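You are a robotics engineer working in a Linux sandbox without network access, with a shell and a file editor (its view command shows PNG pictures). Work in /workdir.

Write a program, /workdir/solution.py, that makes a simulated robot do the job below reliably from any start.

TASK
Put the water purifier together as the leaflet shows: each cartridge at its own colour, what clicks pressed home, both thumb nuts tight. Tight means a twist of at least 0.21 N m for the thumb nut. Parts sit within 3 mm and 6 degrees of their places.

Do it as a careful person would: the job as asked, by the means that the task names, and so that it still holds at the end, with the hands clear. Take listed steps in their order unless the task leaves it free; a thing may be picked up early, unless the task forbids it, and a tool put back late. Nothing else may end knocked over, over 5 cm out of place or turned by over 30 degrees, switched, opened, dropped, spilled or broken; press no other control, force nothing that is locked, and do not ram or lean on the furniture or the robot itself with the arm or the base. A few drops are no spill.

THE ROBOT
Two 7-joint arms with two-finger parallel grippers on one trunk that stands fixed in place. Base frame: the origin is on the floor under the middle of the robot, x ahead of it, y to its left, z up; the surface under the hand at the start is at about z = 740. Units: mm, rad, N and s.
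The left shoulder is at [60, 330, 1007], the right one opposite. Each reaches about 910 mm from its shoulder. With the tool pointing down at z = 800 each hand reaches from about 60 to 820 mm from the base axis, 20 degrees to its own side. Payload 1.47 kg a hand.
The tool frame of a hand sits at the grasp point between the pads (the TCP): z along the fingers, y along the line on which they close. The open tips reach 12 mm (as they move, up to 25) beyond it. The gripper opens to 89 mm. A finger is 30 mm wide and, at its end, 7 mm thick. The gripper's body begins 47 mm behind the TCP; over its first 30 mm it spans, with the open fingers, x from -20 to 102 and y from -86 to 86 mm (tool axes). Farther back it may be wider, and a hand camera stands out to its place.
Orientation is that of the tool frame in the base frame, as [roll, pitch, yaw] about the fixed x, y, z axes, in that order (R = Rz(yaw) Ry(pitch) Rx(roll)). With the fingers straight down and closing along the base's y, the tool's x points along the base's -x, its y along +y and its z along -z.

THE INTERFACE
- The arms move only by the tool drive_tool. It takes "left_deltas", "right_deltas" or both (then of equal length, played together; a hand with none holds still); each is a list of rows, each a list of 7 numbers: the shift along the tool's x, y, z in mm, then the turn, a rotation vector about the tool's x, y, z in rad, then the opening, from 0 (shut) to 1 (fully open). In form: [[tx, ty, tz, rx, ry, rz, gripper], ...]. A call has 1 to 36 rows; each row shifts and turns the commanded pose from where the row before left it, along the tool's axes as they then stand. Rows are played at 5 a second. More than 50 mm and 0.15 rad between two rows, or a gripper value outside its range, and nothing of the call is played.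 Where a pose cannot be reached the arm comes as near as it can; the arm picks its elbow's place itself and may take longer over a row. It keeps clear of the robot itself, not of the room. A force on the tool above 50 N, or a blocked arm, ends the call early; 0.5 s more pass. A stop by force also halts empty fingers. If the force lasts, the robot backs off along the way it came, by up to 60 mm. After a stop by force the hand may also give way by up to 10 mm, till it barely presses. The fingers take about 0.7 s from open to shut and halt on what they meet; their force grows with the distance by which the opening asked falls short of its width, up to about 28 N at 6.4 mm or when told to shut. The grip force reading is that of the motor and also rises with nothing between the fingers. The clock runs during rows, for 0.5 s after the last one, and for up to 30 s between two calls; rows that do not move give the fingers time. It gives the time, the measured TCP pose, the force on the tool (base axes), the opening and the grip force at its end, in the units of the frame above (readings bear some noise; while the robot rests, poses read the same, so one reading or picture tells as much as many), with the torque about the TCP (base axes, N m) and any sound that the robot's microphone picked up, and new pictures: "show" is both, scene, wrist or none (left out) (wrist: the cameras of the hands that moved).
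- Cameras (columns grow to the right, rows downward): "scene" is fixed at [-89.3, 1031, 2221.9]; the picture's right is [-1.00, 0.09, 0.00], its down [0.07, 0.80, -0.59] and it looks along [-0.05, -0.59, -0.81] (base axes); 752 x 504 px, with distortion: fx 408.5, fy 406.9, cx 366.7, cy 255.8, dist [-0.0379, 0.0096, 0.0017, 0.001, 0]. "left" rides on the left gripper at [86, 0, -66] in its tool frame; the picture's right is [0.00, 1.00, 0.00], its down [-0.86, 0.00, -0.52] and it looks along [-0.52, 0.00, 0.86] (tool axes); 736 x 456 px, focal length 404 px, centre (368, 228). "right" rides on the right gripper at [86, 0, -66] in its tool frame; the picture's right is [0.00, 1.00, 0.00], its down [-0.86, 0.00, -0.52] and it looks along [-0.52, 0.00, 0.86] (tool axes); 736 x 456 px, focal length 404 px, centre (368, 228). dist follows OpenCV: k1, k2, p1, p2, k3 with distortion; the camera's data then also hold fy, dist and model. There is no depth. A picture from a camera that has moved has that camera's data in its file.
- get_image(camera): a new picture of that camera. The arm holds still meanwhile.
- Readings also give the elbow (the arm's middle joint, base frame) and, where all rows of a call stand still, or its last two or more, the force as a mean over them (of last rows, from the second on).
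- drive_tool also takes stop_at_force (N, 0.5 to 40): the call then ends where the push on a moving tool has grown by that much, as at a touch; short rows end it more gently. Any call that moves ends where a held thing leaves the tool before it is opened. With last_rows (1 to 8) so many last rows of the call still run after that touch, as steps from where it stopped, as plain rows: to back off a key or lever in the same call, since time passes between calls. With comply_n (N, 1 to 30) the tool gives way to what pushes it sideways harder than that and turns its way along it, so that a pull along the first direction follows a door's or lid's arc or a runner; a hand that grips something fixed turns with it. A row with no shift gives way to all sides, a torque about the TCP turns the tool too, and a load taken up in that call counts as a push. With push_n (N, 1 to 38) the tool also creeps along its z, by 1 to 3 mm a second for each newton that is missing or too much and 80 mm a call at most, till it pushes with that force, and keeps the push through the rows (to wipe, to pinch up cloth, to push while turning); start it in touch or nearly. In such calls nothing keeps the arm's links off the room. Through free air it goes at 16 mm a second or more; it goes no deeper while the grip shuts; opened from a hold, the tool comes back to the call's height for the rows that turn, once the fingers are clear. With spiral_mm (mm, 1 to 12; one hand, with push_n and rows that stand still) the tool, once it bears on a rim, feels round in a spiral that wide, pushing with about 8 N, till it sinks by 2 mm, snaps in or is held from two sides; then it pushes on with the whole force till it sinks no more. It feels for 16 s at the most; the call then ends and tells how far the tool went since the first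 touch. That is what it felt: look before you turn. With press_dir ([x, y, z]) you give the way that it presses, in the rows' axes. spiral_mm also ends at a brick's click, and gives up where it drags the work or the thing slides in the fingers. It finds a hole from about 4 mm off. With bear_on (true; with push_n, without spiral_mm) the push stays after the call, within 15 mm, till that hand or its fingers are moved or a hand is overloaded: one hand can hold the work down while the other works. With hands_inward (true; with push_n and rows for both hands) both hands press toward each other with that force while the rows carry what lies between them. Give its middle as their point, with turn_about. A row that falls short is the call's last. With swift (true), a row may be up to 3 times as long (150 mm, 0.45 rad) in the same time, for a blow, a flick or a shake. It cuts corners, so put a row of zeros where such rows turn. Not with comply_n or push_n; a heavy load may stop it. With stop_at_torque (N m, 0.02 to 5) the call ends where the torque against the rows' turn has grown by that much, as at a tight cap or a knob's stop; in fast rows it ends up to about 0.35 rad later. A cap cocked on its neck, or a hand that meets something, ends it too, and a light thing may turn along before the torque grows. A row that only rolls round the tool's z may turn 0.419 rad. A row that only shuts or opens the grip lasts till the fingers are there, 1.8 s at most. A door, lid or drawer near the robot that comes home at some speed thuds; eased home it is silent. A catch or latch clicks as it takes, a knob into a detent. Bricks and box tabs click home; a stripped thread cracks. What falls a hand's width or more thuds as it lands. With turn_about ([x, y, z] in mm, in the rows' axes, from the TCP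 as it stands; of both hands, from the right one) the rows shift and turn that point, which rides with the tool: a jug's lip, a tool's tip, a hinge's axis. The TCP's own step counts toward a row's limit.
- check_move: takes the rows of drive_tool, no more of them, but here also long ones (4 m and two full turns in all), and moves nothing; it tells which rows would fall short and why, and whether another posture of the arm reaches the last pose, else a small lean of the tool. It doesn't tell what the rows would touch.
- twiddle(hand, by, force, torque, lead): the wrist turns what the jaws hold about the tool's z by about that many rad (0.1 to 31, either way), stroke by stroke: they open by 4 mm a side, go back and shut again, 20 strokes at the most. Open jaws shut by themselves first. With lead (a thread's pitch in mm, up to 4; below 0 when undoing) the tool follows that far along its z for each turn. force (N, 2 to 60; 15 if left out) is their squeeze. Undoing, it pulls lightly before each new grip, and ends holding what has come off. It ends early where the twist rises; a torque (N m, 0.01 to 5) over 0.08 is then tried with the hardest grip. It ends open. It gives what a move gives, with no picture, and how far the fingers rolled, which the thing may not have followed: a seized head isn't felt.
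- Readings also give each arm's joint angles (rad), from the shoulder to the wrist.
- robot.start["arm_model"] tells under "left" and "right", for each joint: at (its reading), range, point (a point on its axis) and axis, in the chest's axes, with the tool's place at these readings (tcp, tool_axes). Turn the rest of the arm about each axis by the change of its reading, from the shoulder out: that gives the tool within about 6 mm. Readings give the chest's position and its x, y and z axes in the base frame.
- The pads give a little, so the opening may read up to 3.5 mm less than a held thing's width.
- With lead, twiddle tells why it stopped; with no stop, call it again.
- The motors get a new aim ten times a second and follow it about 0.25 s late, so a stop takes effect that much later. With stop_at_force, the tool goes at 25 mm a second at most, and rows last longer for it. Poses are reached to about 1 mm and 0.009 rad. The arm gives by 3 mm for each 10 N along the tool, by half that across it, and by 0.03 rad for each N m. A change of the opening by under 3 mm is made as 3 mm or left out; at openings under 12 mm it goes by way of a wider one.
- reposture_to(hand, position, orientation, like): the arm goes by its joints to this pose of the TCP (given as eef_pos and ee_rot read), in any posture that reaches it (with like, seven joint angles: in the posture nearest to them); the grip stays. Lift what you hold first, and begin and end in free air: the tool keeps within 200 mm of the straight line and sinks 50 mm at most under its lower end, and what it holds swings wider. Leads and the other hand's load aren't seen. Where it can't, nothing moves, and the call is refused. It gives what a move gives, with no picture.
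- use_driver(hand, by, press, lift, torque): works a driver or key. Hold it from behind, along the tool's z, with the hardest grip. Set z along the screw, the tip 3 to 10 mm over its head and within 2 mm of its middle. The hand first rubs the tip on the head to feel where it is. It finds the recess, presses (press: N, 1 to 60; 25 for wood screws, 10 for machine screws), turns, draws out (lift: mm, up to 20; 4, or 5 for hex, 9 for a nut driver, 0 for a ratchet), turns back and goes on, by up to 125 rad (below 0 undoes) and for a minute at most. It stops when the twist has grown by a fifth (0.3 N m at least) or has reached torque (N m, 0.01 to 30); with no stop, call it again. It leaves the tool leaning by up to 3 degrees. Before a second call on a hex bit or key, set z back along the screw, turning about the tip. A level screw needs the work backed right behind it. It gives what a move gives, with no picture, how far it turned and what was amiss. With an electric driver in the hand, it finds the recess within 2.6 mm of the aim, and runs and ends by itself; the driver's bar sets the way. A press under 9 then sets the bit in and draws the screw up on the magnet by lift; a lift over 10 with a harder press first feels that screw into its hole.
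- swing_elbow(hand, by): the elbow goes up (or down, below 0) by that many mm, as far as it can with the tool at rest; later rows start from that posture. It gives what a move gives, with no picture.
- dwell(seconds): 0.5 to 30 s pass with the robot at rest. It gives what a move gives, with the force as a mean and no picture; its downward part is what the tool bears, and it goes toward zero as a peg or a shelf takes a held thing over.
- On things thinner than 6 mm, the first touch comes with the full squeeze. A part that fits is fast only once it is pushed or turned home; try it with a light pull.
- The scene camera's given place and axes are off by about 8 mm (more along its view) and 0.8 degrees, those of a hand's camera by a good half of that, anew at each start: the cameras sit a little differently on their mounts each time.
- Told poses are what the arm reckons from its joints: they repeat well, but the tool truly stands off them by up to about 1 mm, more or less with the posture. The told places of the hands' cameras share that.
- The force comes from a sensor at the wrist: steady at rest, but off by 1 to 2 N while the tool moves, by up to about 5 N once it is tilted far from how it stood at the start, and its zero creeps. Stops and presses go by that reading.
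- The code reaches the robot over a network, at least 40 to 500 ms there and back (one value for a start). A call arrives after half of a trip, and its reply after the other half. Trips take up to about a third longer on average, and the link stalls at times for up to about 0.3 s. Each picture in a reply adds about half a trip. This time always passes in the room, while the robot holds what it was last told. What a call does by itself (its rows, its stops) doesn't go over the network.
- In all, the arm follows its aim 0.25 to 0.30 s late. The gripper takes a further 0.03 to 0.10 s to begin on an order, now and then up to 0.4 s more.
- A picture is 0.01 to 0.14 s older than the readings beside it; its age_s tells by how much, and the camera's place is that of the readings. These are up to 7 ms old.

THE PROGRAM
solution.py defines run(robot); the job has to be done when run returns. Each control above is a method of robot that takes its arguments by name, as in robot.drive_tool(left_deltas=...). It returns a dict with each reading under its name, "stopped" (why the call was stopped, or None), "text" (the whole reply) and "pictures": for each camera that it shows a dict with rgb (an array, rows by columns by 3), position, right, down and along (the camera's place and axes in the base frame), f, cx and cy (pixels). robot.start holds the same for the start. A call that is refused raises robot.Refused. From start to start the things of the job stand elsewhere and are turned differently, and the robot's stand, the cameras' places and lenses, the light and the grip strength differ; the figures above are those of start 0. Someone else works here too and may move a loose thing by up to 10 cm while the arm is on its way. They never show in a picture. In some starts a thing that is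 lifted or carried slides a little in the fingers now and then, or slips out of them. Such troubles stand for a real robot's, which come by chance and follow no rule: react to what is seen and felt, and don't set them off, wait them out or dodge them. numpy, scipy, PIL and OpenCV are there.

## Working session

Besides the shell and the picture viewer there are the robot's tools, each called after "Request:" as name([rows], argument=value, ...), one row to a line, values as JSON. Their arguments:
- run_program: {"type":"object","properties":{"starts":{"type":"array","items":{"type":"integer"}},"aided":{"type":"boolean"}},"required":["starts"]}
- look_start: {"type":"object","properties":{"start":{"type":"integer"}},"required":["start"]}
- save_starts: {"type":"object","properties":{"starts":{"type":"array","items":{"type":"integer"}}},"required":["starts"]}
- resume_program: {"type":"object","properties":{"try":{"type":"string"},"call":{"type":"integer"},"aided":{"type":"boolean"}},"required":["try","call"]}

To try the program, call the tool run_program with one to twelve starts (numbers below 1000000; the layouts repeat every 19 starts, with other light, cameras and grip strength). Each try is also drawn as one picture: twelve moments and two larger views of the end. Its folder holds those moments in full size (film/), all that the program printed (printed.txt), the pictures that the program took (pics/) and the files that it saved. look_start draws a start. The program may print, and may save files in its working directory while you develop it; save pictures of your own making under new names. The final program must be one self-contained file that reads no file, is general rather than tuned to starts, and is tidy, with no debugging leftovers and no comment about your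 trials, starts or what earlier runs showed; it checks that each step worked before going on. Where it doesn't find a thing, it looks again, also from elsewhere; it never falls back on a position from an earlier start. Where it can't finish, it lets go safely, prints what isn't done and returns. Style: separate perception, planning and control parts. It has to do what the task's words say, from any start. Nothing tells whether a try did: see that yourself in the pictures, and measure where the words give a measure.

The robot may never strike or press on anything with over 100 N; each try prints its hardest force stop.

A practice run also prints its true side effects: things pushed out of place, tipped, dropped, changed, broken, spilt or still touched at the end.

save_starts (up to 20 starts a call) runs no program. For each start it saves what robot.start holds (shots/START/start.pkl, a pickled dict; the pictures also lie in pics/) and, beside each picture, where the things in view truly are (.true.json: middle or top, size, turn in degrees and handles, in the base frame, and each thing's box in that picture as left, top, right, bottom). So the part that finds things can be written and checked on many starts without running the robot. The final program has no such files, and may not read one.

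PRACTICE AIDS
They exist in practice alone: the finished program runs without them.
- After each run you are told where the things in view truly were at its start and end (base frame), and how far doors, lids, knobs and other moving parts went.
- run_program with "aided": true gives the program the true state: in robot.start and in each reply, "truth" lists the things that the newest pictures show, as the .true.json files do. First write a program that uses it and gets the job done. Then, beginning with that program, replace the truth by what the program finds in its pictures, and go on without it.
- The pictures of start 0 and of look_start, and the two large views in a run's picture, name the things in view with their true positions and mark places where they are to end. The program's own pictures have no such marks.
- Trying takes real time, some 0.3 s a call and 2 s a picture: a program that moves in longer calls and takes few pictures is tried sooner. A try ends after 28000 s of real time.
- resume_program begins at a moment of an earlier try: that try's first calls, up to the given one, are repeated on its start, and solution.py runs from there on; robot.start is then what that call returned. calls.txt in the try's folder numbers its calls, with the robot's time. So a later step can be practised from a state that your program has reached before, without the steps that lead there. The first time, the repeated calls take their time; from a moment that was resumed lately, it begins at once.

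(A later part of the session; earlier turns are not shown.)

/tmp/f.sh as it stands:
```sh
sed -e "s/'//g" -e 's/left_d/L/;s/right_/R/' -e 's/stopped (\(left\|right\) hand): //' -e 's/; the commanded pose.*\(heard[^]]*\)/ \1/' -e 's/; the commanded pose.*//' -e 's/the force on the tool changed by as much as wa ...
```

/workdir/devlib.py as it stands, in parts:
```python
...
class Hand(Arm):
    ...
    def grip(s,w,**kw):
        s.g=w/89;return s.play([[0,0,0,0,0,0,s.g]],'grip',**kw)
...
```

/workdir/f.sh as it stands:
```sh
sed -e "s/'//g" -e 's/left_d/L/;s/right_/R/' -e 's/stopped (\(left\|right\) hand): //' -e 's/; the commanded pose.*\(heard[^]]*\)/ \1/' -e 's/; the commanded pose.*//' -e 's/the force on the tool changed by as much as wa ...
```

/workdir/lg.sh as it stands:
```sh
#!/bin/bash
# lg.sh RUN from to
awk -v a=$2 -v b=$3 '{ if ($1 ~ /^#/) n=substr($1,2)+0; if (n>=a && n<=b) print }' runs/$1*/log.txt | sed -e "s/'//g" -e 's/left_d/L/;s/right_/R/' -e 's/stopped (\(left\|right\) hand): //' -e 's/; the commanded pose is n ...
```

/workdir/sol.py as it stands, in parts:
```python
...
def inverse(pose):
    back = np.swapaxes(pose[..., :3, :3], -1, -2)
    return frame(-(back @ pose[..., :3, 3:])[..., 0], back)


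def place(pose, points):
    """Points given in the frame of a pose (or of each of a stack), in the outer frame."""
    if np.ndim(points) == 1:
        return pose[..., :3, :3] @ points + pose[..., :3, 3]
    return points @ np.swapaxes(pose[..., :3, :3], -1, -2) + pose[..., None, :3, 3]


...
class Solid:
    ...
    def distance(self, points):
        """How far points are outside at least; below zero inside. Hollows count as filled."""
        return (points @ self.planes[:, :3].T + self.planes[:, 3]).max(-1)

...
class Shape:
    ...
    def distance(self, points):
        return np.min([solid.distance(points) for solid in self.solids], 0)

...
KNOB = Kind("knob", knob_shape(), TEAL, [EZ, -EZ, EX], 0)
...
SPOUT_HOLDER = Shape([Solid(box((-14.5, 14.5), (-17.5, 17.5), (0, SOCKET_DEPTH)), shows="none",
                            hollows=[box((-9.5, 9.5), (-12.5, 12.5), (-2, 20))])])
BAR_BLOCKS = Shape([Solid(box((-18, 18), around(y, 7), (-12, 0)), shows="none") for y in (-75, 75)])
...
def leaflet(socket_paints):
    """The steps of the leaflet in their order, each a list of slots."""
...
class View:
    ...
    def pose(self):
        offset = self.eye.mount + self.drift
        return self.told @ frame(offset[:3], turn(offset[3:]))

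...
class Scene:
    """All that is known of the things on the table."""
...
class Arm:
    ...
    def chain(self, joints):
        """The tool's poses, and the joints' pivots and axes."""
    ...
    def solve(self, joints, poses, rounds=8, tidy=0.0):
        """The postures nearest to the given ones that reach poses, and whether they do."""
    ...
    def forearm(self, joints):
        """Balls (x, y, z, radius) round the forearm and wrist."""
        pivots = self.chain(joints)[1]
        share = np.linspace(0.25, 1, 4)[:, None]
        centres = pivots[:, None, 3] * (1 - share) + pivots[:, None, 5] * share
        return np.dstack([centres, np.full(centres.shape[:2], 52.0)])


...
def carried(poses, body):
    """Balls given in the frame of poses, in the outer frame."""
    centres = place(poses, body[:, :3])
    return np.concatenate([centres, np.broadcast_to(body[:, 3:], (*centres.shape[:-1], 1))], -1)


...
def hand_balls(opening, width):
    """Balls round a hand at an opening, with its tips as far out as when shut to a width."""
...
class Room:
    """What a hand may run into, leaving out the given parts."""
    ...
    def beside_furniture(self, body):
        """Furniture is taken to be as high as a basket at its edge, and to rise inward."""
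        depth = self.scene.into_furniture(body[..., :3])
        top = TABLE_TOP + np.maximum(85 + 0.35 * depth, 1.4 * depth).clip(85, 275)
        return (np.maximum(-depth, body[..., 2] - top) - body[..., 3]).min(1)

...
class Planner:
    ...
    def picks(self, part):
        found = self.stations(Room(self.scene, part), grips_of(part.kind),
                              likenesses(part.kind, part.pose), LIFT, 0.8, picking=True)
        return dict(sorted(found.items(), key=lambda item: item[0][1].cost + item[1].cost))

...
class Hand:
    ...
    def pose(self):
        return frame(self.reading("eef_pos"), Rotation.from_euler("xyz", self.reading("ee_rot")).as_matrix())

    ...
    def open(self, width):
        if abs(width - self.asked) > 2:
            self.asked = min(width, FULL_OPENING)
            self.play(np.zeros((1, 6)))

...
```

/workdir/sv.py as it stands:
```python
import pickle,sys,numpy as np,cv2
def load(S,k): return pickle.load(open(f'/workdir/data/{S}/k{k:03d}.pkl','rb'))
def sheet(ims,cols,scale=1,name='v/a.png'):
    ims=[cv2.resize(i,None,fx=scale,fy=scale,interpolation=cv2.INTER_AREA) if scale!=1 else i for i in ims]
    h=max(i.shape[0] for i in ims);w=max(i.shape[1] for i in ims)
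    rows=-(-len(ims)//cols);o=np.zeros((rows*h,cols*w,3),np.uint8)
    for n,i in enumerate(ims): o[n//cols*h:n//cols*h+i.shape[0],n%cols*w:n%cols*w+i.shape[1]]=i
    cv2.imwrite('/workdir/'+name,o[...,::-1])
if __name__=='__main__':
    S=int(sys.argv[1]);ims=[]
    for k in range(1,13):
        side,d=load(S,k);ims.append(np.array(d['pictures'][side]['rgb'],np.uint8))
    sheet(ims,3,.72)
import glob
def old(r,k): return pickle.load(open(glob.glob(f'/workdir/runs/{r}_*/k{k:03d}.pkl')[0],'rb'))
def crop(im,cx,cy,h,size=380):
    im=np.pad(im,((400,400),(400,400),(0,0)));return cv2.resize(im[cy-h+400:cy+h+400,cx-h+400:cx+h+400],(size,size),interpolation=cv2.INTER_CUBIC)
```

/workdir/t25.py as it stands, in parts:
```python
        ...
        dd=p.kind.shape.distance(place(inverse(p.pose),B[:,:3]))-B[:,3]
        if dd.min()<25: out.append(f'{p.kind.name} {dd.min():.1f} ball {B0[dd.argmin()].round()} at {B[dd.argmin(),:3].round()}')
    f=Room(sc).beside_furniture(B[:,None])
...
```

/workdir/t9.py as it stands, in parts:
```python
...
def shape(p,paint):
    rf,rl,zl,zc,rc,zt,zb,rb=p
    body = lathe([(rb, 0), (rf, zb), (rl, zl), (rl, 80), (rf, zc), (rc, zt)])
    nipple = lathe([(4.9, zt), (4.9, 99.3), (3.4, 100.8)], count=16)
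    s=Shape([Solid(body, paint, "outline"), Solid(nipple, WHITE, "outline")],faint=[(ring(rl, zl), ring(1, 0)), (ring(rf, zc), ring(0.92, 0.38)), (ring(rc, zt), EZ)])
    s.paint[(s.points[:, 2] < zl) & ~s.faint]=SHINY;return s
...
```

```bash
cd /workdir; cat > st.py <<'E'
from dv import *
def state(run,n):
    d=pickle.load(open(glob.glob(f'runs/{run}*/s{n:03d}.pkl')[0],'rb'));sc=Scene()
    for s,(m,w) in d['eyes'].items(): sc.eyes[s].mount,sc.eyes[s].white=m,w
    sc.base.pose,sc.board,sc.socket_paints,sc.furniture=d['base'],d['board'],d['paints'],d['furniture']
    sc.stands={(BAR_BLOCKS if b else SPOUT_HOLDER):p for b,p in d["stands"]};sc.surveyed=True
    for p,(x,l) in zip(sc.parts,d['parts']): p.pose=x
    steps=leaflet(sc.socket_paints)
    for s,(i,t) in zip([s for st in steps for s in st],d['slots']):
        if i is not None: s.part=sc.parts[i];s.part.slot=s;s.tight=t
    return sc,Planner(sc,d['start']),steps
def lean(t): return round(np.degrees(np.arccos(-t[2,2].clip(-1,1))))
def say(m): return None if m is None else f'{m.part.kind.name} {m.side} {"goal" if m.slot else "stage"} {m.grip.cost:.1f}+{m.pick.cost:.1f}+{m.drop.cost:.1f} lean {lean(m.pick.tool)} {lean(m.drop.tool)} up {m.drop.pose[2,2]:.1f} to {m.drop.pose[:3,3].round()}'
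E
cat > t26.py <<'E'
from st import *
sc,pl,steps=state('029_start45',426)
k=[p for p in sc.parts if p.kind is KNOB][0];print(k.pose.round(2))
P=pl.picks(k);print(len(P))
room=Room(sc,k)
for (s,g),st in list(P.items())[:200]:
    if s=='left': print(round(g.cost+st.cost,1),lean(st.tool),'tool z in part',g.pose[:3,2].round(2),'tcp',g.pose[:3,3].round(),'low', round((carried(g.pose[None],hand_balls(g.opening,g.width))[0]@np.array([0,0,1,-1])).min(),1))
E
OMP_NUM_THREADS=1 python t26.py
```

```text
[[  0.01  -0.04  -1.   413.47]
 [  1.     0.     0.01  19.21]
 [  0.    -1.     0.04 754.94]
 [  0.     0.     0.     1.  ]]
72
0.0 2 tool z in part [0. 1. 0.] tcp [  0. -13.  11.] low -93.0
0.0 2 tool z in part [0. 1. 0.] tcp [  0. -13.  11.] low -44.0
0.0 8 tool z in part [ 0.    0.98 -0.17] tcp [  0. -15.  10.] low -79.4
0.0 8 tool z in part [ 0.    0.98 -0.17] tcp [  0. -15.  10.] low -27.9
0.1 12 tool z in part [0.   0.98 0.17] tcp [  0. -15.  12.] low -106.3
0.1 12 tool z in part [0.   0.98 0.17] tcp [  0. -15.  12.] low -76.0
0.1 18 tool z in part [ 0.    0.94 -0.34] tcp [  0. -16.  10.] low -63.1
0.1 18 tool z in part [ 0.    0.94 -0.34] tcp [  0. -16.  10.] low -12.7
0.2 22 tool z in part [0.   0.94 0.34] tcp [  0. -16.  12.] low -117.0
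0.2 22 tool z in part [0.   0.94 0.34] tcp [  0. -16.  12.] low -117.0
0.4 30 tool z in part [ 0.    0.85 -0.53] tcp [  0. -17.  13.] low -13.2
0.4 30 tool z in part [ 0.    0.85 -0.53] tcp [  0. -17.  13.] low -38.0
0.5 34 tool z in part [0.   0.85 0.53] tcp [  0. -17.   9.] low -165.8
0.9 34 tool z in part [0.   0.85 0.53] tcp [  0. -17.   9.] low -165.8
1.0 43 tool z in part [ 0.    0.71 -0.71] tcp [  0. -16.  17.] low -11.3
1.0 43 tool z in part [ 0.    0.71 -0.71] tcp [  0. -16.  17.] low -11.3
1.3 2 tool z in part [0. 1. 0.] tcp [  0. -17.  11.] low -93.0
1.3 2 tool z in part [0. 1. 0.] tcp [  0. -17.  11.] low -44.0
1.4 8 tool z in part [ 0.    0.98 -0.17] tcp [  0. -19.  10.] low -79.4
1.4 8 tool z in part [ 0.    0.98 -0.17] tcp [  0. -19.  10.] low -27.9
1.4 12 tool z in part [0.   0.98 0.17] tcp [  0. -19.  12.] low -76.0
1.4 12 tool z in part [0.   0.98 0.17] tcp [  0. -19.  12.] low -106.3
1.5 18 tool z in part [ 0.    0.94 -0.34] tcp [  0. -20.  10.] low -63.1
1.5 18 tool z in part [ 0.    0.94 -0.34] tcp [  0. -20.  10.] low -12.7
1.5 22 tool z in part [0.   0.94 0.34] tcp [  0. -20.  12.] low -117.0
1.6 22 tool z in part [0.   0.94 0.34] tcp [  0. -20.  12.] low -117.0
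1.7 30 tool z in part [ 0.    0.85 -0.53] tcp [  0. -21.  13.] low -38.0
1.7 30 tool z in part [ 0.    0.85 -0.53] tcp [  0. -21.  13.] low -13.2
1.9 34 tool z in part [0.   0.85 0.53] tcp [  0. -21.   9.] low -165.8
1.9 47 tool z in part [0.   0.71 0.71] tcp [  0. -16.   5.] low -213.3
2.2 34 tool z in part [0.   0.85 0.53] tcp [  0. -21.   9.] low -165.8
2.3 43 tool z in part [ 0.    0.71 -0.71] tcp [  0. -20.  17.] low -11.3
2.3 43 tool z in part [ 0.    0.71 -0.71] tcp [  0. -20.  17.] low -11.3
3.1 56 tool z in part [ 0.    0.53 -0.85] tcp [  0. -14.  21.] low -8.2
3.2 47 tool z in part [0.   0.71 0.71] tcp [  0. -20.   5.] low -213.3
4.3 56 tool z in part [ 0.    0.53 -0.85] tcp [  0. -18.  21.] low -8.2
```

```bash
cd /workdir; ./lg.sh 029_start38 86 122 400 | grep -v route | bash f.sh 165
```

```text
 #86 t205 drive {R: 4x[3.25,-7.88,12.73,0,0,0,0.73]} -> [331.7,20.2,795.4] F [0,-1,0.1] Tz 0.14 w 64.7
 #87 t205.9 drive {R: 1x[0,0,0,0,0,0,0.73],show: wrist} -> [331.7,20,795.1] F [-0.1,-0.8,0.1] Tz 0.11 w 64.7
 track red cartridge agree 0.96 due 1341 shift [ 0.62 0.31 -0.51] turn [ 0.03 0.25 -0.04] at [400.98 20.29 762.55]
 #88 t209.5 drive {R: 13x[0.02,-0.03,3.9,-0,-0,0,0.73],stop_a: 6} -> [375,20.4,767.9] F [0.2,-1,0.3] Tz 0.14 w 64.7
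 #89 t211.2 drive {R: 1x[0,0,0,0,0,0,0]} -> [374.8,20.2,768] F [0.2,-1,0.2] Tz 0.15 w 45.2
 #90 t213 drive {R: 5x[4.24,-0,-2.65,0,0,0,0],stop_a: 7} -> [374.4,19.3,792.8] F [0.3,-1,-1] Tz 0.13 w 45.2
 #91 t214 drive {R: 1x[0,0,0,0,0,0,0],show: wrist} -> [374.5,19.4,792.7] F [-0.2,-1,-1] Tz 0.14 w 45.2
 track red cartridge agree 0.98 due 568 shift [-0.56 -0.25 0.93] turn [ 0.04 2.42 -0.06] at [401.29 20.28 786.35]
 #92 t215.2 drive {R: 1x[20.44,0.82,-12.51,-0,-0,0,0]} -> [374.4,18.4,816.7] F [-0.4,-1,-1] Tz 0.13 w 45.2
 #93 t220.5 repos {positi: [645.45,-167.99,989.57],like: [0.5,0.73,-0.03,0.99,-0.51,1.7,-1.09]} -> [645,-167.4,989.7] F [0.3,-0.7,-1.5] Tz -0.01 w 45.2 q [0.49,0.73,
 #94 t222.6 drive {R: 6x[11.29,-0.01,16.51,0,0,0,0]} -> [645.6,-168.3,869.2] F [0.2,-0.7,-2] Tz -0.01 w 45.2
 #95 t223.6 drive {R: 1x[0,0,0,0,0,0,0],show: wrist} -> [645.5,-168,869.5] F [0,-0.5,-1.9] Tz 0.01 w 45.2
 track red cartridge agree 0.72 due 331 shift [ 3.04 -0.11 0.32] turn [ 0.05 -18.9 -0.05] at [ 645.7 -172.47 841.32]
 track base agree 0.98 due 1159 shift [0.38 0.26 0.08] turn [-0.03 0.03 0.07] at [609.21 -85.17 823.29]
 #96 t225.7 drive {R: 3x[-3.34,0.19,1.97,-0,0.11,-0,0]} -> [645.7,-179.2,868.6] F [0,0,-1.3] Tz 0.01 w 45.2
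 #97 t226.6 drive {R: 1x[0,0,0,0,0,0,0],show: wrist} -> [645.9,-179.1,868.3] F [-0.1,0.2,-1.2] Tz 0.01 w 45.2
 track red cartridge agree 0.87 due 564 shift [ 1.46 0.02 -1.45] turn [-0.85 1.08 0.29] at [ 646.25 -172.42 840.7 ]
 track base agree 0.98 due 1542 shift [ 0.05 0.02 -0.13] turn [-0. 0.01 0.03] at [609.26 -85.15 823.16]
 #98 t227.9 drive {R: 1x[-0.91,0.5,1.33,0.02,-0.02,-0,0]} -> [646.5,-180.6,867] F [-0.3,-0.1,-1.5] Tz 0.02 w 45.2
 #99 t228.9 drive {R: 1x[0,0,0,0,0,0,0],show: wrist} -> [646.4,-180.8,866.9] F [-0.6,-0.1,-1.5] Tz 0.04 w 45.2
 track red cartridge agree 0.85 due 580 shift [ 0.42 -0.04 -0.11] turn [-0.36 1.66 0.12] at [ 646.14 -173.96 839.36]
 track base agree 0.99 due 1337 shift [-0.19 0.2 0.04] turn [-0.01 -0.02 -0.01] at [609.07 -84.95 823.2 ]
 #100 t230.1 drive {R: 1x[0.47,0.01,-0.39,0.01,-0.03,-0,0]} -> [646.6,-180.2,867.1] F [-0.1,-0.1,-1.4] Tz 0.01 w 45.2
 #101 t231.3 drive {R: 2x[0.94,0.06,2.85,0,-0,-0,0]} -> [646.8,-179.7,861.1] F [0,-0.5,-1.1] Tz 0.01 w 45.2
 #102 t233.5 drive {R: 13x[0.6,0.04,1.83,0,0,0,0],stop_a: 5,comply: 3} -> [646.9,-180,851.6] F [0.1,-0.4,0.6] Tz 0 w 45.2 q ["stopped in row 8: FORCE
 #103 t237.3 drive {R: 29x[0.61,0.04,1.89,0,0,0,0],stop_a: 30,comply: 3} -> [646.5,-185.1,847.5] F [-2.3,-0.6,1.9] Tz 0.05 w 45.2 q ["stopped in row 16: FORCE
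 #104 t242.3 drive {R: 30x[0.59,0,1.86,0,0,0,0],stop_a: 34,comply: 3} -> [646.3,-185.5,833.2] F [-0.4,0.2,-1.2] Tz 0.03 w 45.2 q ["stopped in row 22: FORCE
 #105 t243.4 drive {R: 1x[0,0,0,0,0,0,0.62]} -> [646.7,-185.6,834.6] F [-0.3,-0.2,0.3] Tz 0.02 w 55.8
 #106 t245 drive {R: 4x[0,0,-12.5,0,0,0,0.62]} -> [646.3,-170.6,881.4] F [-0.6,0,-0.1] Tz 0.03 w 55.8
 #107 t246 drive {R: 1x[0,0,0,0,0,0,0.62],show: wrist} -> [646.6,-170.7,881.5] F [-0.6,-0.4,0.2] Tz 0.04 w 55.8
 track base agree 0.96 due 1862 shift [ 0.18 -0.29 0.27] turn [-0. 0. -0.02] at [609.25 -85.24 823.47]
 track red cartridge agree 0.61 due 948 shift [ 1.38 -3.25 12.51] turn [4.84 0.76 0.02] at [ 647.1 -178.49 824.01]
CHECK red cartridge clicked False fitted False
MOVE red cartridge right goal cost 0+0+0 lean 5 5 from [ 647.1 -178.49 824.01] to [ 646.37 -174.23 773.8 ]
 #108 t248.9 drive {R: 3x[-4.93,0.27,-26.28,-0,0,0,0.62]} -> [646.2,-161.6,961.8] F [0,-0.3,0.1] Tz 0.01 w 55.8
 #109 t253.5 repos {positi: [648.96,-189.38,952.19],like: [0.21,0.47,-0,1.45,0.09,1.22,2.1]} -> [649.2,-189.3,952.2] F [0,-0.4,0.2] Tz 0 w 55.8 q [0.22,0.47,-0.02,1.
 #110 t254.8 drive {R: 3x[0,0,16.67,0,0,0,0.62]} -> [647.8,-184.8,902.3] F [-0.4,0,-0.1] Tz 0.01 w 55.8
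 #111 t256 drive {R: 1x[0,0,0,0,0,0,0.73]} -> [648.7,-185.1,902.2] F [-0.3,-0.3,-0.2] Tz 0.01 w 64.4
 #112 t257 drive {R: 1x[0,0,0,0,0,0,0.73],show: wrist} -> [648.6,-185,902.3] F [-0.2,-0.4,0.1] Tz 0.01 w 64.4
 track base agree 0.99 due 2981 shift [-0.5 0.54 0. ] turn [ 0.04 -0.06 0.05] at [608.75 -84.7 823.47]
 track red cartridge agree 0.57 due 879 shift [-0.91 -0.38 -0.08] turn [ 0.11 -1.2 -0.18] at [ 646.19 -178.87 823.93]
 #113 t258.5 drive {R: 1x[1.35,2.13,5.08,0.02,-0.01,0,0.73]} -> [645.4,-185.2,897.4] F [0,0,-0.3] Tz 0.01 w 64.4
 #114 t261.7 drive {R: 12x[0,0,3.75,0,0,0,0.73],stop_a: 6} -> [646.1,-181.1,851.4] F [-0.3,0,0.3] Tz 0 w 64.4
 #115 t263.4 drive {R: 1x[0,0,0,0,0,0,0]} -> [646.5,-181.8,852.8] F [-0.2,-2.3,2.7] Tz 0.04 w 47.6
 #116 t267.1 drive {R: 24x[0.29,0,-0.01,0.01,-0,0.12,0]} -> [643.8,-182.2,852.1] F [0.6,-7,2.7] Tz 0.41 w 45.2 q [right hand out of reach,approached as far as the ar
 #117 t269.7 drive {R: 31x[-0,0,1.99,0,0,0,0],stop_a: 34,comply: 3} -> [646,-180,849.3] F [-2.7,-2.2,22.4] Tz -0.04 w 45.2 q [right hand out of reach,approached as f
 #118 t272.6 drive {R: 11x[-0.31,-0.47,-5.29,0,-0,-0.11,0]} -> [650.6,-180,893.1] F [0.5,0.2,-1.5] Tz -0.01 w 45.2
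 #119 t275.7 drive {R: 11x[-0.31,-0.38,-3.97,0,-0,-0.11,0]} -> [652.2,-175.6,936.9] F [-0.3,-0.3,-1.4] Tz 0.01 w 45.2
 #120 t276.9 drive {R: 1x[0,0,0,0,0,0,0.62]} -> [652.1,-175.1,937.1] F [0.1,-0.1,0.4] Tz 0.01 w 55
 #121 t278.4 drive {R: 4x[0,0,-12.5,0,0,0,0.62]} -> [651,-175.8,987.7] F [-0.1,-0.2,-0.4] Tz 0.01 w 55
 #122 t279.4 drive {R: 1x[0,0,0,0,0,0,0.62],show: wrist} -> [651,-175.6,987.3] F [-0.1,-0.2,-0.5] Tz 0.01 w 55
 track base agree 0.44 due 2204 shift [-7.53 4.93 0.37] turn [ 0.04 0.05 -1.26] at [601.22 -79.77 823.84]
 track red cartridge agree 0.56 due 557 shift [-0.38 0.28 0.18] turn [-0.33 1.16 0.05] at [ 644.94 -174.38 811.67]
CHECK red cartridge clicked False fitted False
```

```bash
cd /workdir; ./lg.sh 029_start38 280 325 400 | grep -v route | bash f.sh 150
```

```text
 #280 t606.1 drive {R: 13x[-0,0.02,3.81,0,-0,-0,0.38],stop_a: 6} -> [759,-136.9,781.8] F [-0.3,0.1,0.2] Tz 0 w 33.9
 #281 t607.3 drive {R: 1x[0,0,0,0,0,0,0]} -> [759.1,-137,782] F [-0.2,0.1,0.5] Tz 0.03 w 26.1
 #282 t609 drive {R: 5x[-1.76,-0.01,-4.68,0,0,0,0],stop_a: 7} -> [758.7,-136.9,807.2] F [-0.3,0.1,-0.8] Tz -0.01 w 26.1
 #283 t610 drive {R: 1x[0,0,0,0,0,0,0],show: wrist} -> [758.6,-136.8,807.2] F [-0.1,0.1,-1] Tz 0 w 26.1
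 track bar agree 0.88 due 934 shift [ 0.12 -0.1 0.06] turn [-0.12 -0.03 -0.13] at [ 759.01 -136.27 788.26]
 #284 t611.4 drive {R: 1x[-8.25,-0.87,-24.48,0,0,-0,0]} -> [759.6,-137.6,832.9] F [0,0.2,-0.6] Tz 0 w 26.1
 #285 t613.3 repos {positi: [630.83,-86.72,982.26],like: [0.3,0.39,-0.01,1.54,0.36,1.09,1.83]} -> [631,-87.3,982.3] F [-0.1,0.3,-1.3] Tz 0 w 26.1 q [0
 #286 t614.6 drive {R: 3x[5.71,0.01,15.66,0,0,0,0]} -> [631.5,-86.9,931.8] F [0,0.1,-0.8] Tz 0 w 26.1
 #287 t615.6 drive {R: 1x[0,0,0,0,0,0,0],show: wrist} -> [631.4,-86.9,931.8] F [-0.4,-0.1,-1.2] Tz -0.01 w 26.1
 track bar agree 0.87 due 934 shift [-0. -0.06 -0.01] turn [ 0.04 -0.01 0.01] at [631.62 -86.5 912.92]
 track base agree 0.97 due 749 shift [ 0.12 -0.05 0.01] turn [ 0.03 -0.01 -0.02] at [594.79 -82.49 823.64]
 #288 t617.9 drive {R: 2x[1.75,-0.03,4.68,-0,-0,-0,0]} -> [631.3,-87.2,922.1] F [0.1,0.7,-1.4] Tz 0.01 w 26.1
 #289 t620.9 drive {R: 16x[0.67,0,1.85,-0,0,0,0],stop_a: 5,comply: 3} -> [631,-87.4,903.8] F [-0.3,-0.5,1.8] Tz -0.02 w 26.1 q ["stopped in row 12: FO
 #290 t622.4 drive {R: 12x[0.76,-0.01,1.83,0,0,0,0],stop_a: 6,comply: 3} -> [631.3,-87.5,903.8] F [-0.4,-0.2,1.3] Tz -0.03 w 26.1 q ["stopped in row 4
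 #291 t624.7 drive {R: 8x[-1.31,0.06,-3.31,0,0.01,0,0],stop_a: 10} -> [631.3,-86.5,932.1] F [-0.4,-0.4,-1.2] Tz -0.01 w 26.1
 #292 t625.7 drive {R: 1x[0,0,0,0,0,0,0],show: wrist} -> [631.2,-86.4,931.6] F [-0.2,-0.3,-1.3] Tz 0 w 26.1
 track bar agree 0.98 due 718 shift [ 0.33 -0.04 0.62] turn [ 0.02 -3.23 0.13] at [631.46 -85.98 912.03]
 track base agree 0.98 due 796 shift [ 0.21 -0.01 -0.02] turn [-0.02 0.01 0.04] at [595. -82.49 823.62]
 #293 t626.9 drive {R: 1x[-0.04,-0.16,3.59,-0,0.06,-0,0]} -> [631.3,-86.3,929.4] F [-0.1,-0.2,-1.3] Tz 0 w 26.1
 #294 t627.8 drive {R: 1x[0,0,0,0,0,0,0],show: wrist} -> [631.2,-86.3,929.2] F [-0.1,-0.3,-1.2] Tz 0 w 26.1
 track bar agree 0.99 due 723 shift [-0.22 0.1 -0.42] turn [-0.02 -0.48 -0.09] at [631.38 -86.94 909.98]
 track base agree 0.98 due 890 shift [-0.12 -0.09 0.03] turn [-0.01 -0.01 0.01] at [594.87 -82.58 823.65]
 #295 t629.2 drive {R: 2x[0.92,0.01,3.08,0,0,0,0]} -> [631.8,-85,921.8] F [0,-0.2,-1.5] Tz 0.01 w 26.1
 #296 t632.1 drive {R: 16x[0.55,0,1.89,-0,0,0,0],stop_a: 5,comply: 3} -> [631.1,-86.4,904.4] F [0.1,-0.1,2] Tz 0.06 w 26.1 q ["stopped in row 12: FORC
 #297 t633.6 drive {R: 13x[0.58,0.01,1.77,0,0,0,0],stop_a: 6,comply: 3} -> [631.1,-86.5,904.4] F [-0.3,-0.1,1] Tz 0.01 w 26.1 q ["stopped in row 4: FO
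 #298 t635.9 drive {R: 8x[-1.11,0,-3.33,-0,0,0,0],stop_a: 10} -> [631,-85.1,931.8] F [-0.1,-0.3,-1.4] Tz 0 w 26.1
 #299 t636.9 drive {R: 1x[0,0,0,0,0,0,0],show: wrist} -> [631,-85,931.8] F [-0.2,-0.6,-1.3] Tz 0 w 26.1
 track bar agree 0.99 due 731 shift [ 0.27 -0. 0.72] turn [-0.03 -4.54 -0.02] at [630.9 -86.05 911.77]
 track base agree 0.99 due 885 shift [-0.16 0.18 -0.06] turn [-0.02 -0.01 -0.04] at [594.72 -82.4 823.59]
 #300 t638.1 drive {R: 1x[-0.74,0.19,3.8,0,0.08,0,0]} -> [632.2,-84,929.2] F [-0.1,-0.1,-1.1] Tz 0 w 26.1
 #301 t639 drive {R: 1x[0,0,0,0,0,0,0],show: wrist} -> [631.5,-83.8,928.4] F [-0.1,0.4,-1.5] Tz 0 w 26.1
 track bar agree 0.99 due 732 shift [-0.01 -0.01 -0.03] turn [ 0. -0.06 0.01] at [631.35 -86.25 908.87]
 track base agree 0.98 due 995 shift [0.02 0.07 0.03] turn [ 0. -0.01 0.02] at [594.73 -82.34 823.62]
 #302 t640.4 drive {R: 2x[0.56,0.01,2.94,0,0,-0,0]} -> [631.5,-84,922.2] F [-0.4,0.4,-1.2] Tz 0 w 26.1
 #303 t643.4 drive {R: 16x[0.4,0,1.93,0,0,-0,0],stop_a: 5,comply: 3} -> [631.4,-83.5,904.8] F [0,-0.6,1.8] Tz 0 w 26.1 q ["stopped in row 12: FORCE
 #304 t645 drive {R: 13x[0.45,0,1.79,0,0,0,0],stop_a: 6,comply: 3} -> [631.5,-83.6,904.8] F [-0.5,-0.8,1.2] Tz 0.01 w 26.1 q ["stopped in row 5: FORCE
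 #305 t647.3 drive {R: 8x[-0.72,0.04,-3.46,0,0.01,0,0],stop_a: 10} -> [631.7,-84.1,932.9] F [0.1,0,-1.1] Tz 0.02 w 26.1
 #306 t648.3 drive {R: 1x[0,0,0,0,0,0,0],show: wrist} -> [631.7,-84.1,932.6] F [0,-0.1,-1.3] Tz 0.01 w 26.1
 track bar agree 0.99 due 674 shift [ 0.23 -0.01 0.96] turn [-0.03 -3.99 0. ] at [631.66 -86.54 911.72]
 track base agree 0.98 due 1013 shift [ 0.13 -0.01 -0.08] turn [-0.04 -0.01 0.02] at [594.87 -82.35 823.54]
 #307 t649.6 drive {R: 1x[-0.81,-0.1,3.58,0,0.07,-0,0]} -> [631.9,-82.2,930.1] F [0,0.1,-1.4] Tz 0.01 w 26.1
 #308 t650.6 drive {R: 1x[0,0,0,0,0,0,0],show: wrist} -> [632.1,-82.5,929.7] F [-0.1,0.1,-1.3] Tz 0 w 26.1
 track bar agree 0.99 due 674 shift [0.02 0. 0.06] turn [-0. 0.03 -0.01] at [631.89 -86.19 909.2 ]
 track base agree 0.99 due 1312 shift [-0.06 -0.02 0.3 ] turn [ 0.04 0.01 -0.01] at [594.81 -82.37 823.84]
 #309 t651.9 drive {R: 2x[0.42,0.02,2.79,-0,-0,0,0]} -> [632.1,-82.4,923.4] F [0.3,-0.2,-1.4] Tz 0.02 w 26.1
 #310 t654.8 drive {R: 16x[0.27,0,1.95,0,0,-0,0],stop_a: 5,comply: 3} -> [632.1,-82,905.7] F [0.7,-0.3,1.4] Tz 0 w 26.1 q ["stopped in row 12: FORCE
 #311 t656.3 drive {R: 12x[0.34,0.01,1.97,0,0,0,0],stop_a: 6,comply: 3} -> [632.1,-82,905.7] F [-0.2,-0.2,1.3] Tz -0.03 w 26.1 q ["stopped in row 4: F
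 #312 t658.6 drive {R: 8x[-0.45,0.08,-3.52,-0,0,-0,0],stop_a: 10} -> [631.4,-82.6,933.7] F [-0.1,-0.1,-1.1] Tz 0.01 w 26.1
Setback: the bar would not go in
 #313 t660.4 drive {R: 5x[-0.61,-0.03,-4.89,0,-0,-0,0],stop_a: 12} -> [631.3,-82.4,958.7] F [0.1,0,-1.5] Tz 0.01 w 26.1
 #314 t663.3 repos {positi: [376.13,38.24,890.39],like: [0.84,0.22,-0,1.97,0.07,1.07,0.41]} -> [375.7,38.3,890.8] F [0.3,0,-1.9] Tz 0.01 w 26.1 q [0.8
 #315 t664.9 drive {R: 4x[2.68,0.03,19.82,0,0,0,0]} -> [376.2,38,810.7] F [-0.1,0.1,-1.3] Tz 0.02 w 26.1
 #316 t669.2 drive {R: 21x[0.38,0.03,2.85,0,0,0,0],stop_a: 5} -> [377.2,39.2,767.5] F [0.1,-0.1,0.4] Tz 0.02 w 26.1 q ["stopped in row 18: FORCE
 #317 t670.4 drive {R: 1x[0,0,0,0,0,0,0.41]} -> [376.3,38.1,767.2] F [-0.1,0.4,0.1] Tz 0.02 w 36.3
 #318 t672 drive {R: 4x[-0.26,0.15,-12.39,-0,-0,0,0.41]} -> [382.5,39.5,816.3] F [-0.4,0.1,-0.8] Tz 0.01 w 36.3
 #319 t674.5 repos {positi: [280,-450,1080],like: [-0.5,-0.78,0,2.36,0,1.56,-0.5]} -> [279.9,-450.1,1080.1] F [-0.1,0,-0.4] Tz 0.01 w 36.3 q [-0.49,-0
 #320 t677.7 repos {positi: [341.84,41.16,959],like: [0.99,-0.41,-0.01,2.58,-0.68,0.76,1.43]} -> [341.1,40.6,959.4] F [1.4,0,0.4] Tz -0.02 w 88.9 q [0
 #321 t678.6 drive {L: 1x[0,0,0,0,0,0,1],show: wrist} -> [341.5,41.1,959.6] F [1.3,0.1,0.3] Tz -0.03 w 88.9
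 #322 t680.2 drive {R: 1x[0,0,0,0,0,0,1]} -> [279.9,-450.1,1080.1] F [-0.1,-0.1,-0.4] Tz 0.01 w 88.9
 #323 t683.3 repos {positi: [280,450,1080],like: [-0.5,-0.78,-0,2.36,0,1.56,-0.5]} -> [279.8,449.7,1080.4] F [1.2,0.2,0] Tz -0.01 w 88.9 q [-0.48,-0.7
 #324 t687.6 repos {positi: [381.22,-7.26,956.99],like: [0.82,0.02,-0,2.03,-0.08,1.17,2.43]} -> [381.6,-6.9,957] F [-0.1,0.3,-0.4] Tz 0.01 w 88.9 q [0
 #325 t688.6 drive {R: 1x[0,0,0,0,0,0,1],show: wrist} -> [381.6,-7.4,957.1] F [0,0.2,-0.3] Tz 0.01 w 88.9
 find bar True [331.04 21.1 742.53] up [ 0. -0. 1.] agree 0.99 cpu 1
DRAG bar left cost -4.7 lean 0 from [331.04 21.1 742.53] by [ 0. -60. 0.]
```

```bash
cd /workdir; OMP_NUM_THREADS=1 Z=.66 python tk.py 029_start38 276 279 283 292 339 343 348; ./lg.sh 029_start38 272 280 400 | grep -v route | bash f.sh 150;  ./lg.sh 029_start38 326 352 400 | grep -E "track|find|show" | bash f.sh 150
```

```text
 #272 t589.5 drive {R: 1x[0,0,0,0,0,0,0.5],show: wrist} -> [743.7,-93.2,834.3] F [0,0.2,0.3] Tz 0 w 44.1
 track bar agree 0.99 due 955 shift [-0.44 0.8 -0.21] turn [0.44 0.48 4.51] at [754.51 -84.09 763.45]
 find bar True [812.46 -73.64 795.92] up [-0.1 0.34 0.93] agree 0.87 cpu 0.9
DRAG bar right cost 15.4 lean 25 from [812.46 -73.64 795.92] by [-60. 0. 0.]
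 #273 t592.7 drive {R: 1x[0,0,0,0,0,0,0]} -> [743.7,-93.2,834.3] F [0,0.3,0.4] Tz 0 w 0
 #274 t594.5 drive {R: 1x[0.57,-0.49,-25.86,-0,-0,0,0]} -> [739.6,-98.7,858.4] F [0,0.1,0.5] Tz 0 w 0
 #275 t596.1 repos {positi: [784.47,-73.64,871.06],like: [0.38,0.89,-0.01,1.15,-0.22,0.71,2.08]} -> [784.3,-73.8,870.5] F [-0.2,0.1,0.6] Tz 0 w 0 q [0
 #276 t597 drive {R: 1x[0,0,0,0,0,0,0],show: wrist} -> [784.3,-73.9,870.6] F [-0.1,0.1,0.2] Tz 0 w 0
 track bar agree 0.65 due 546 shift [ 0.81 -0.94 -0.17] turn [ 1.16 -0.21 -1.58] at [813.27 -74.57 795.75]
 find bar True [ 758.69 -137.11 762.56] up [-0. 0. 1.] agree 0.85 cpu 0.9
MOVE bar right goal cost 0+2.2+0.4 lean 20 20 from [ 758.69 -137.11 762.56] to [630.95 -86.57 871.81]
 #277 t600.2 repos {positi: [759.95,-153.51,828.64],like: [0.14,1.12,0.01,0.75,0.36,1.27,1.53]} -> [760.1,-153.7,828.6] F [-0.2,0.4,-0.1] Tz 0 w 0 q [
 #278 t601.5 drive {R: 1x[0,0,0,0,0,0,0.38]} -> [760.2,-154,828.4] F [-0.2,0.2,0.2] Tz 0 w 33.9
 #279 t602.5 drive {R: 1x[0,0,0,0,0,0,0.38],show: wrist} -> [760.2,-154,828.4] F [-0.3,0.3,0] Tz -0.01 w 33.9
 track bar agree 0.89 due 850 shift [-0.24 0.5 0.59] turn [ 0.59 -0.03 -0.02] at [ 758.45 -136.61 763.15]
 #280 t606.1 drive {R: 13x[-0,0.02,3.81,0,-0,-0,0.38],stop_a: 6} -> [759,-136.9,781.8] F [-0.3,0.1,0.2] Tz 0 w 33.9
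 #329 t700.1 drive {L: 1x[0,0,0,0,0,0,0],show: wrist} -> [330.6,21,820.1] F [1.3,0.5,0.4] Tz -0.01 w 0
 track bar agree 0.98 due 575 shift [ 0.01 0.02 -0.12] turn [ 0.13 -0.57 -0.04] at [331.05 21.11 742.42]
 #337 t719 drive {R: 1x[0,0,0,0,0,0,1],show: wrist} -> [293.2,-39,959.5] F [0.2,-0.3,0.3] Tz 0.04 w 88.9
 #339 t722.1 drive {R: 1x[0,0,0,0,0,0,1],show: wrist} -> [332.3,-87.8,957.4] F [0,0.1,-0.2] Tz 0.01 w 88.9
 find bar True [324.74 -42.44 743. ] up [-0. -0. 1.] agree 0.85 cpu 0.4
 #342 t731.9 drive {R: 1x[0,0,0,0,0,0,0.5],show: wrist} -> [324.6,-41.9,816.9] F [0.2,0.2,-0.2] Tz 0.01 w 43.7
 track bar agree 0.94 due 971 shift [ 0.56 -0.06 -0.98] turn [ 0.44 -0.33 0.01] at [325.29 -42.49 742.03]
 #346 t739.8 drive {R: 1x[0,0,0,0,0,0,0],show: wrist} -> [324.3,-42.5,790.6] F [0.2,0.4,-1.7] Tz 0.01 w 26.1
 track bar agree 0.99 due 695 shift [-0. -0.04 0.23] turn [-0.01 -0.21 -0.09] at [324.45 -41.56 766.41]
 #350 t750.3 drive {R: 1x[0,0,0,0,0,0,0],show: wrist} -> [630.8,-86.7,937.8] F [0.3,0.1,-1.5] Tz 0.01 w 26.1
 track bar agree 0.99 due 697 shift [ 0.02 -0.05 2.36] turn [-0.07 0.48 -0.12] at [630.84 -86.1 911.26]
 track base agree 0.98 due 1623 shift [-0.13 0.08 -0.16] turn [0. 0. 0.] at [594.68 -82.29 823.68]Traceback (most recent call last):
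  File "/workdir/tk.py", line 31, in <module>
    v=v or runview(run,n)
           ~~~~~~~^^^^^^^
  File "/workdir/tk.py", line 14, in runview
    side,d=pickle.load(open(glob.glob(f'/workdir/runs/{run}*/k{n:03d}.pkl')[0],'rb'))
                            ~~~~~~~~~~~~~~~~~~~~~~~~~~~~~~~~~~~~~~~~~~~~~~~^^^
IndexError: list index out of range
```

```bash
cd /workdir; OMP_NUM_THREADS=1 Z=.66 python tk.py 029_start38 276 279 292 339 342 350
```

```text
(no output)
```

View /workdir/v/a.png

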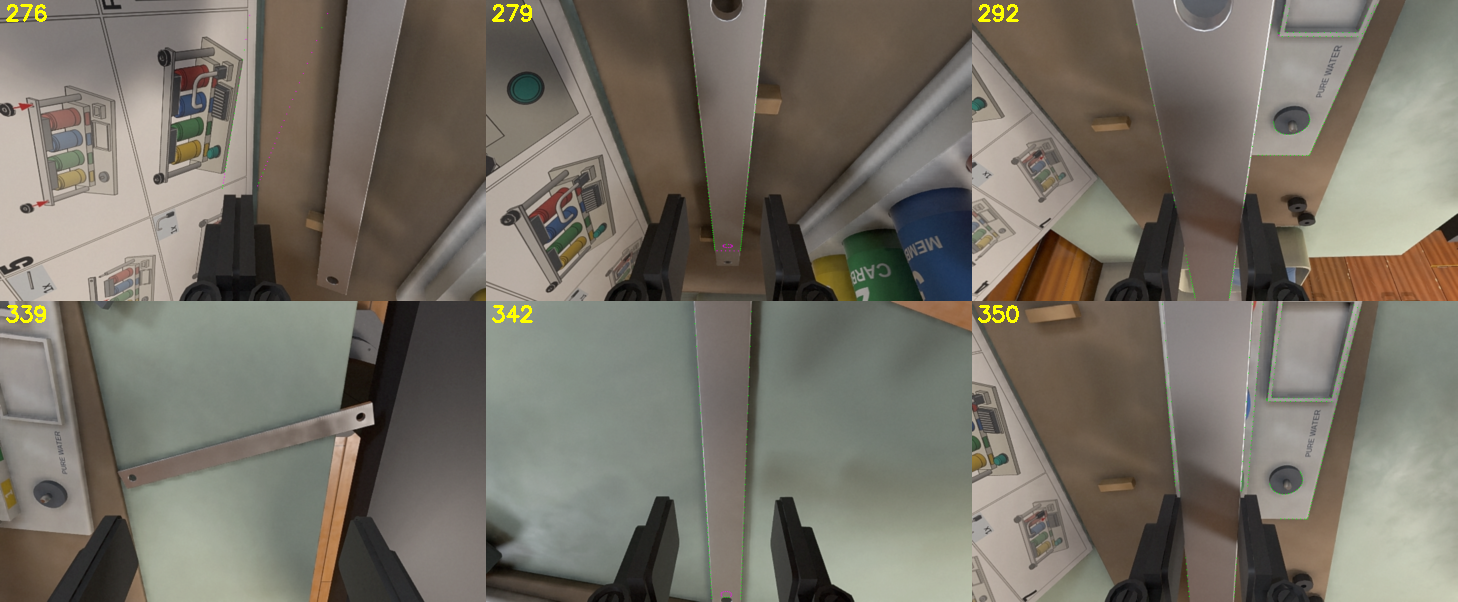

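```bash
cd /workdir; ./lg.sh 029_start45 119 135 400 | grep -v route | bash f.sh 150; cat > t27.py <<'E'
from st import *
np.set_printoptions(precision=1,suppress=True)
def report(run,n,side,q,pos,w):
    sc,pl,_=state(run,n);arm=pl.arms[side];T=arm.chain(np.array([q]))[0][0];T[:3,3]=pos;q,ok=arm.solve(np.array([q]),T,12)
    B0=hand_balls(w,w);B=np.vstack([carried(T[None],B0)[0],arm.forearm(q)[0]]);B0=np.vstack([B0,np.full((4,4),-999)])
    print(run,T[:3,:3].T.round(2).tolist())
    for p in [sc.base]+sc.parts:
        if p.pose is None: continue
        dd=p.kind.shape.distance(place(inverse(p.pose),B[:,:3]))-B[:,3]
        if dd.min()<25: print(f'  {p.kind.name} {dd.min():.1f} ball {B0[dd.argmin()].round()} at {B[dd.argmin(),:3].round()}')
    f=Room(sc).beside_furniture(B[:,None]);print('  furn',f.min().round(1),B0[f.argmin()].round(),B[f.argmin()].round())
report('029_start40',45,'left',[0.02,0.14,-0.09,2.26,1.08,0.92,0.98],[549.4,212.1,827.9],56.)
E
OMP_NUM_THREADS=1 python t27.py; grep -E "^  #12[0-7] .*repos" runs/029_start45/log.txt | cut -c1-330
```

```text
 #119 t273.2 drive {L: 1x[0,0,0,0,0,0,1],show: wrist} -> [562.2,214.8,957.1] F [-0.3,0.3,-0.6] Tz 0.04 w 88.8
 find blue cartridge True [563.08 262.57 772. ] up [ 0.99 0.13 -0. ] agree 0.91 cpu 0.2
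MOVE blue cartridge left stage cost 0+1.3+5.6 lean 45 45 from [563.08 262.57 772. ] to [360. -80. 739.73]
 #120 t275.9 drive {L: 1x[0,0,0,0,0,0,0.73]} -> [562.2,214.8,957.1] F [-0.4,0.2,-0.7] Tz 0.03 w 64.8
 #121 t278.9 repos {positi: [469.93,268.07,850.46],like: [0.35,0.03,-0.07,2.96,0.26,-0.64,-0.05]} -> [469.5,267.9,850.1] F [0.5,0.5,-0.3] Tz -0.04 w 6
 #122 t280.3 drive {L: 3x[-0,0,16.67,0,0,0,0.73]} -> [505.2,266.5,814.8] F [0.6,0.2,-0.5] Tz 0.01 w 64.8
 #123 t281.3 drive {L: 1x[0,0,0,0,0,0,0.73],show: wrist} -> [504.9,266.3,815.1] F [0.4,0.4,-0.4] Tz -0.01 w 64.8
 track blue cartridge agree 0.90 due 1040 shift [ 0.14 -0.55 0.18] turn [ 0.25 -0.14 0.1 ] at [563.22 262.02 772.18]
 #124 t284.8 drive {L: 13x[0.01,0.06,3.85,0,0,0,0.73],stop_a: 6} -> [533.6,263.2,787.5] F [0,-0.2,-0.5] Tz 0.04 w 64.8 q ["stopped in row 13: FORCE
Setback: a finger met something on its way to the blue cartridge
 #125 t286.4 drive {L: 4x[0,0,-12.5,0,0,0,0.73]} -> [497.7,265.7,821.8] F [0.1,0.3,-0.5] Tz -0.01 w 64.8
MOVE blue cartridge left stage cost 2+1.1+5.6 lean 45 45 from [563.22 262.02 772.18] to [360. -80. 739.73]
 #126 t288.8 drive {L: 3x[10.01,-0.28,13.59,-0,-0,-0,0.73]} -> [548.7,263.9,814.7] F [0.1,0.1,-0.6] Tz 0.02 w 64.8
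 #127 t289.8 drive {L: 1x[0,0,0,0,0,0,0.73],show: wrist} -> [548.2,263.7,814.9] F [0.3,0.3,-0.7] Tz 0 w 64.8
 track blue cartridge agree 0.96 due 749 shift [0.06 0.04 0.31] turn [-0.03 -1.38 -0.08] at [563.29 262.07 772.49]
 #128 t293.4 drive {L: 13x[-0.05,-0,3.8,-0,0,0,0.73],stop_a: 6} -> [577.5,261.4,786.9] F [0.2,0.5,-0.2] Tz -0.04 w 64.8 q ["stopped in row 13: FORCE
Setback: a finger met something on its way to the blue cartridge
 #129 t295 drive {L: 4x[0,-0,-12.5,0,0,0,0.73]} -> [540.3,263.7,821] F [0.1,0,-0.3] Tz 0.02 w 64.8
MOVE blue cartridge left stage cost 2+1.4+5.6 lean 48 45 from [563.29 262.07 772.49] to [360. -80. 739.73]
 #130 t297 drive {L: 1x[-0.68,-0.66,-25.38,-0,0,-0,0.73]} -> [521.8,265.5,837.6] F [0.2,0.2,-0.6] Tz -0.01 w 64.8
 #131 t300.4 repos {positi: [481.33,247.99,890.72],like: [0.26,-0.22,-0.06,2.68,-1.95,0.32,-1.27]} -> [481.5,248.3,891.4] F [0.4,0.6,-0.3] Tz -0.04 w 
 #132 t302 drive {L: 4x[8.77,-3.23,15.8,0,0,0,0.73]} -> [503.4,252.2,820.2] F [0.2,0.2,-0.3] Tz 0 w 64.8
 #133 t303 drive {L: 1x[0,0,0,0,0,0,0.73],show: wrist} -> [503.1,252.4,820.4] F [0.2,0.3,-0.2] Tz -0.01 w 64.8
 track blue cartridge agree 0.98 due 1276 shift [ 0.2 0.28 -0.35] turn [0.03 1.37 0.16] at [563.49 262.35 772.14]
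 #134 t304.3 drive {L: 1x[-1.56,0.42,5.34,0,0.02,0,0.73]} -> [508.1,252.6,818.8] F [-0.1,-0.1,-0.1] Tz 0.02 w 64.8
 #135 t307.5 drive {L: 12x[0,0,3.75,0,0,0,0.73],stop_a: 6} -> [540.6,259.5,787.9] F [0.3,0.2,-0.4] Tz 0 w 64.8
029_start40 [[-0.17, 0.69, -0.71], [0.97, 0.25, 0.01], [0.18, -0.68, -0.71]]
  green cartridge 22.6 ball [ 16. -28.  22.   0.] at [524. 201. 801.]
  furn 5.0 [ 73.   5. -88.  10.] [526. 324. 839.  10.]
  #121 t278.9 repos {'positi': [469.93, 268.07, 850.46], 'like': [0.35, 0.03, -0.07, 2.96, 0.26, -0.64, -0.05]} -> [469.5, 267.9, 850.1] F [0.5, 0.5, -0.3] Tz -0.04 w 64.8 q [0.26, 0.03, 0.02, 2.96, 0.26, -0.64, -0.05] []
```

```bash
cd /workdir; OMP_NUM_THREADS=1 python t25.py 029_start45 123 533.6 263.2 787.5;  OMP_NUM_THREADS=1 python t25.py 029_start45 127 577.5 261.4 786.9; OMP_NUM_THREADS=1 Z=.66 python tk.py 029_start45 119 123 127; cp v/a.png v/b.png; python - <<'E'
import cv2,glob,numpy as np
b=cv2.imread('/workdir/v/b.png');f=sorted(glob.glob('/workdir/runs/029_start40/film/*'));print(f[:3],len(f))
import pickle
ks=sorted(glob.glob('/workdir/runs/029_start40/k0*.pkl'))[:6]
ims=[]
for k in ks[3:6]:
    s,d=pickle.load(open(k,'rb'));ims.append(cv2.resize(cv2.imdecode(d['pictures'][s]['rgb'],1)[...,::-1],(b.shape[1]//3,b.shape[0])))
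cv2.imwrite('/workdir/v/a.png',np.vstack([b[:,:b.shape[1]//3*3],np.hstack(ims)]))
E
```

```text
axes [[ 0.71 -0.04  0.71]
 [-0.06 -1.    0.  ]
 [ 0.7  -0.04 -0.71]] width 64.8
0 ['blue cartridge 8.4 ball [ -4. -36.  16.   4.] at [544. 299. 773.]'] furn 15.4 [  0. -71. -60.   7.] [496. 336. 830.   7.] stretch [379.2]
5 ['blue cartridge 8.3 ball [ -4. -36.  16.   4.] at [548. 298. 770.]'] furn 13.3 [  0. -71. -60.   7.] [499. 336. 826.   7.] stretch [374.7]
10 ['blue cartridge 8.3 ball [  4. -36.  16.   4.] at [557. 298. 772.]'] furn 11.4 [  0. -71. -60.   7.] [503. 336. 823.   7.] stretch [370.1]
axes [[ 0.7  -0.04  0.71]
 [-0.06 -1.    0.  ]
 [ 0.71 -0.04 -0.7 ]] width 64.8
0 ['blue cartridge 9.3 ball [-12.  36.   8.   4.] at [573. 226. 773.]'] furn 6.6 [  0. -71. -60.   7.] [539. 334. 829.   7.] stretch [338.4]
5 ['blue cartridge 9.3 ball [-12.  36.   0.   4.] at [571. 226. 775.]'] furn 6.8 [  0. -71. -60.   7.] [543. 334. 825.   7.] stretch [333.9]
10 ['blue cartridge 6.0 ball [-14.   0. -53.   6.] at [537. 264. 807.]'] furn 7.0 [  0. -71. -60.   7.] [546. 334. 822.   7.] stretch [329.4]
['/workdir/runs/029_start40/film/00_0s.png', '/workdir/runs/029_start40/film/01_24s.png', '/workdir/runs/029_start40/film/02_92s.png'] 12
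```

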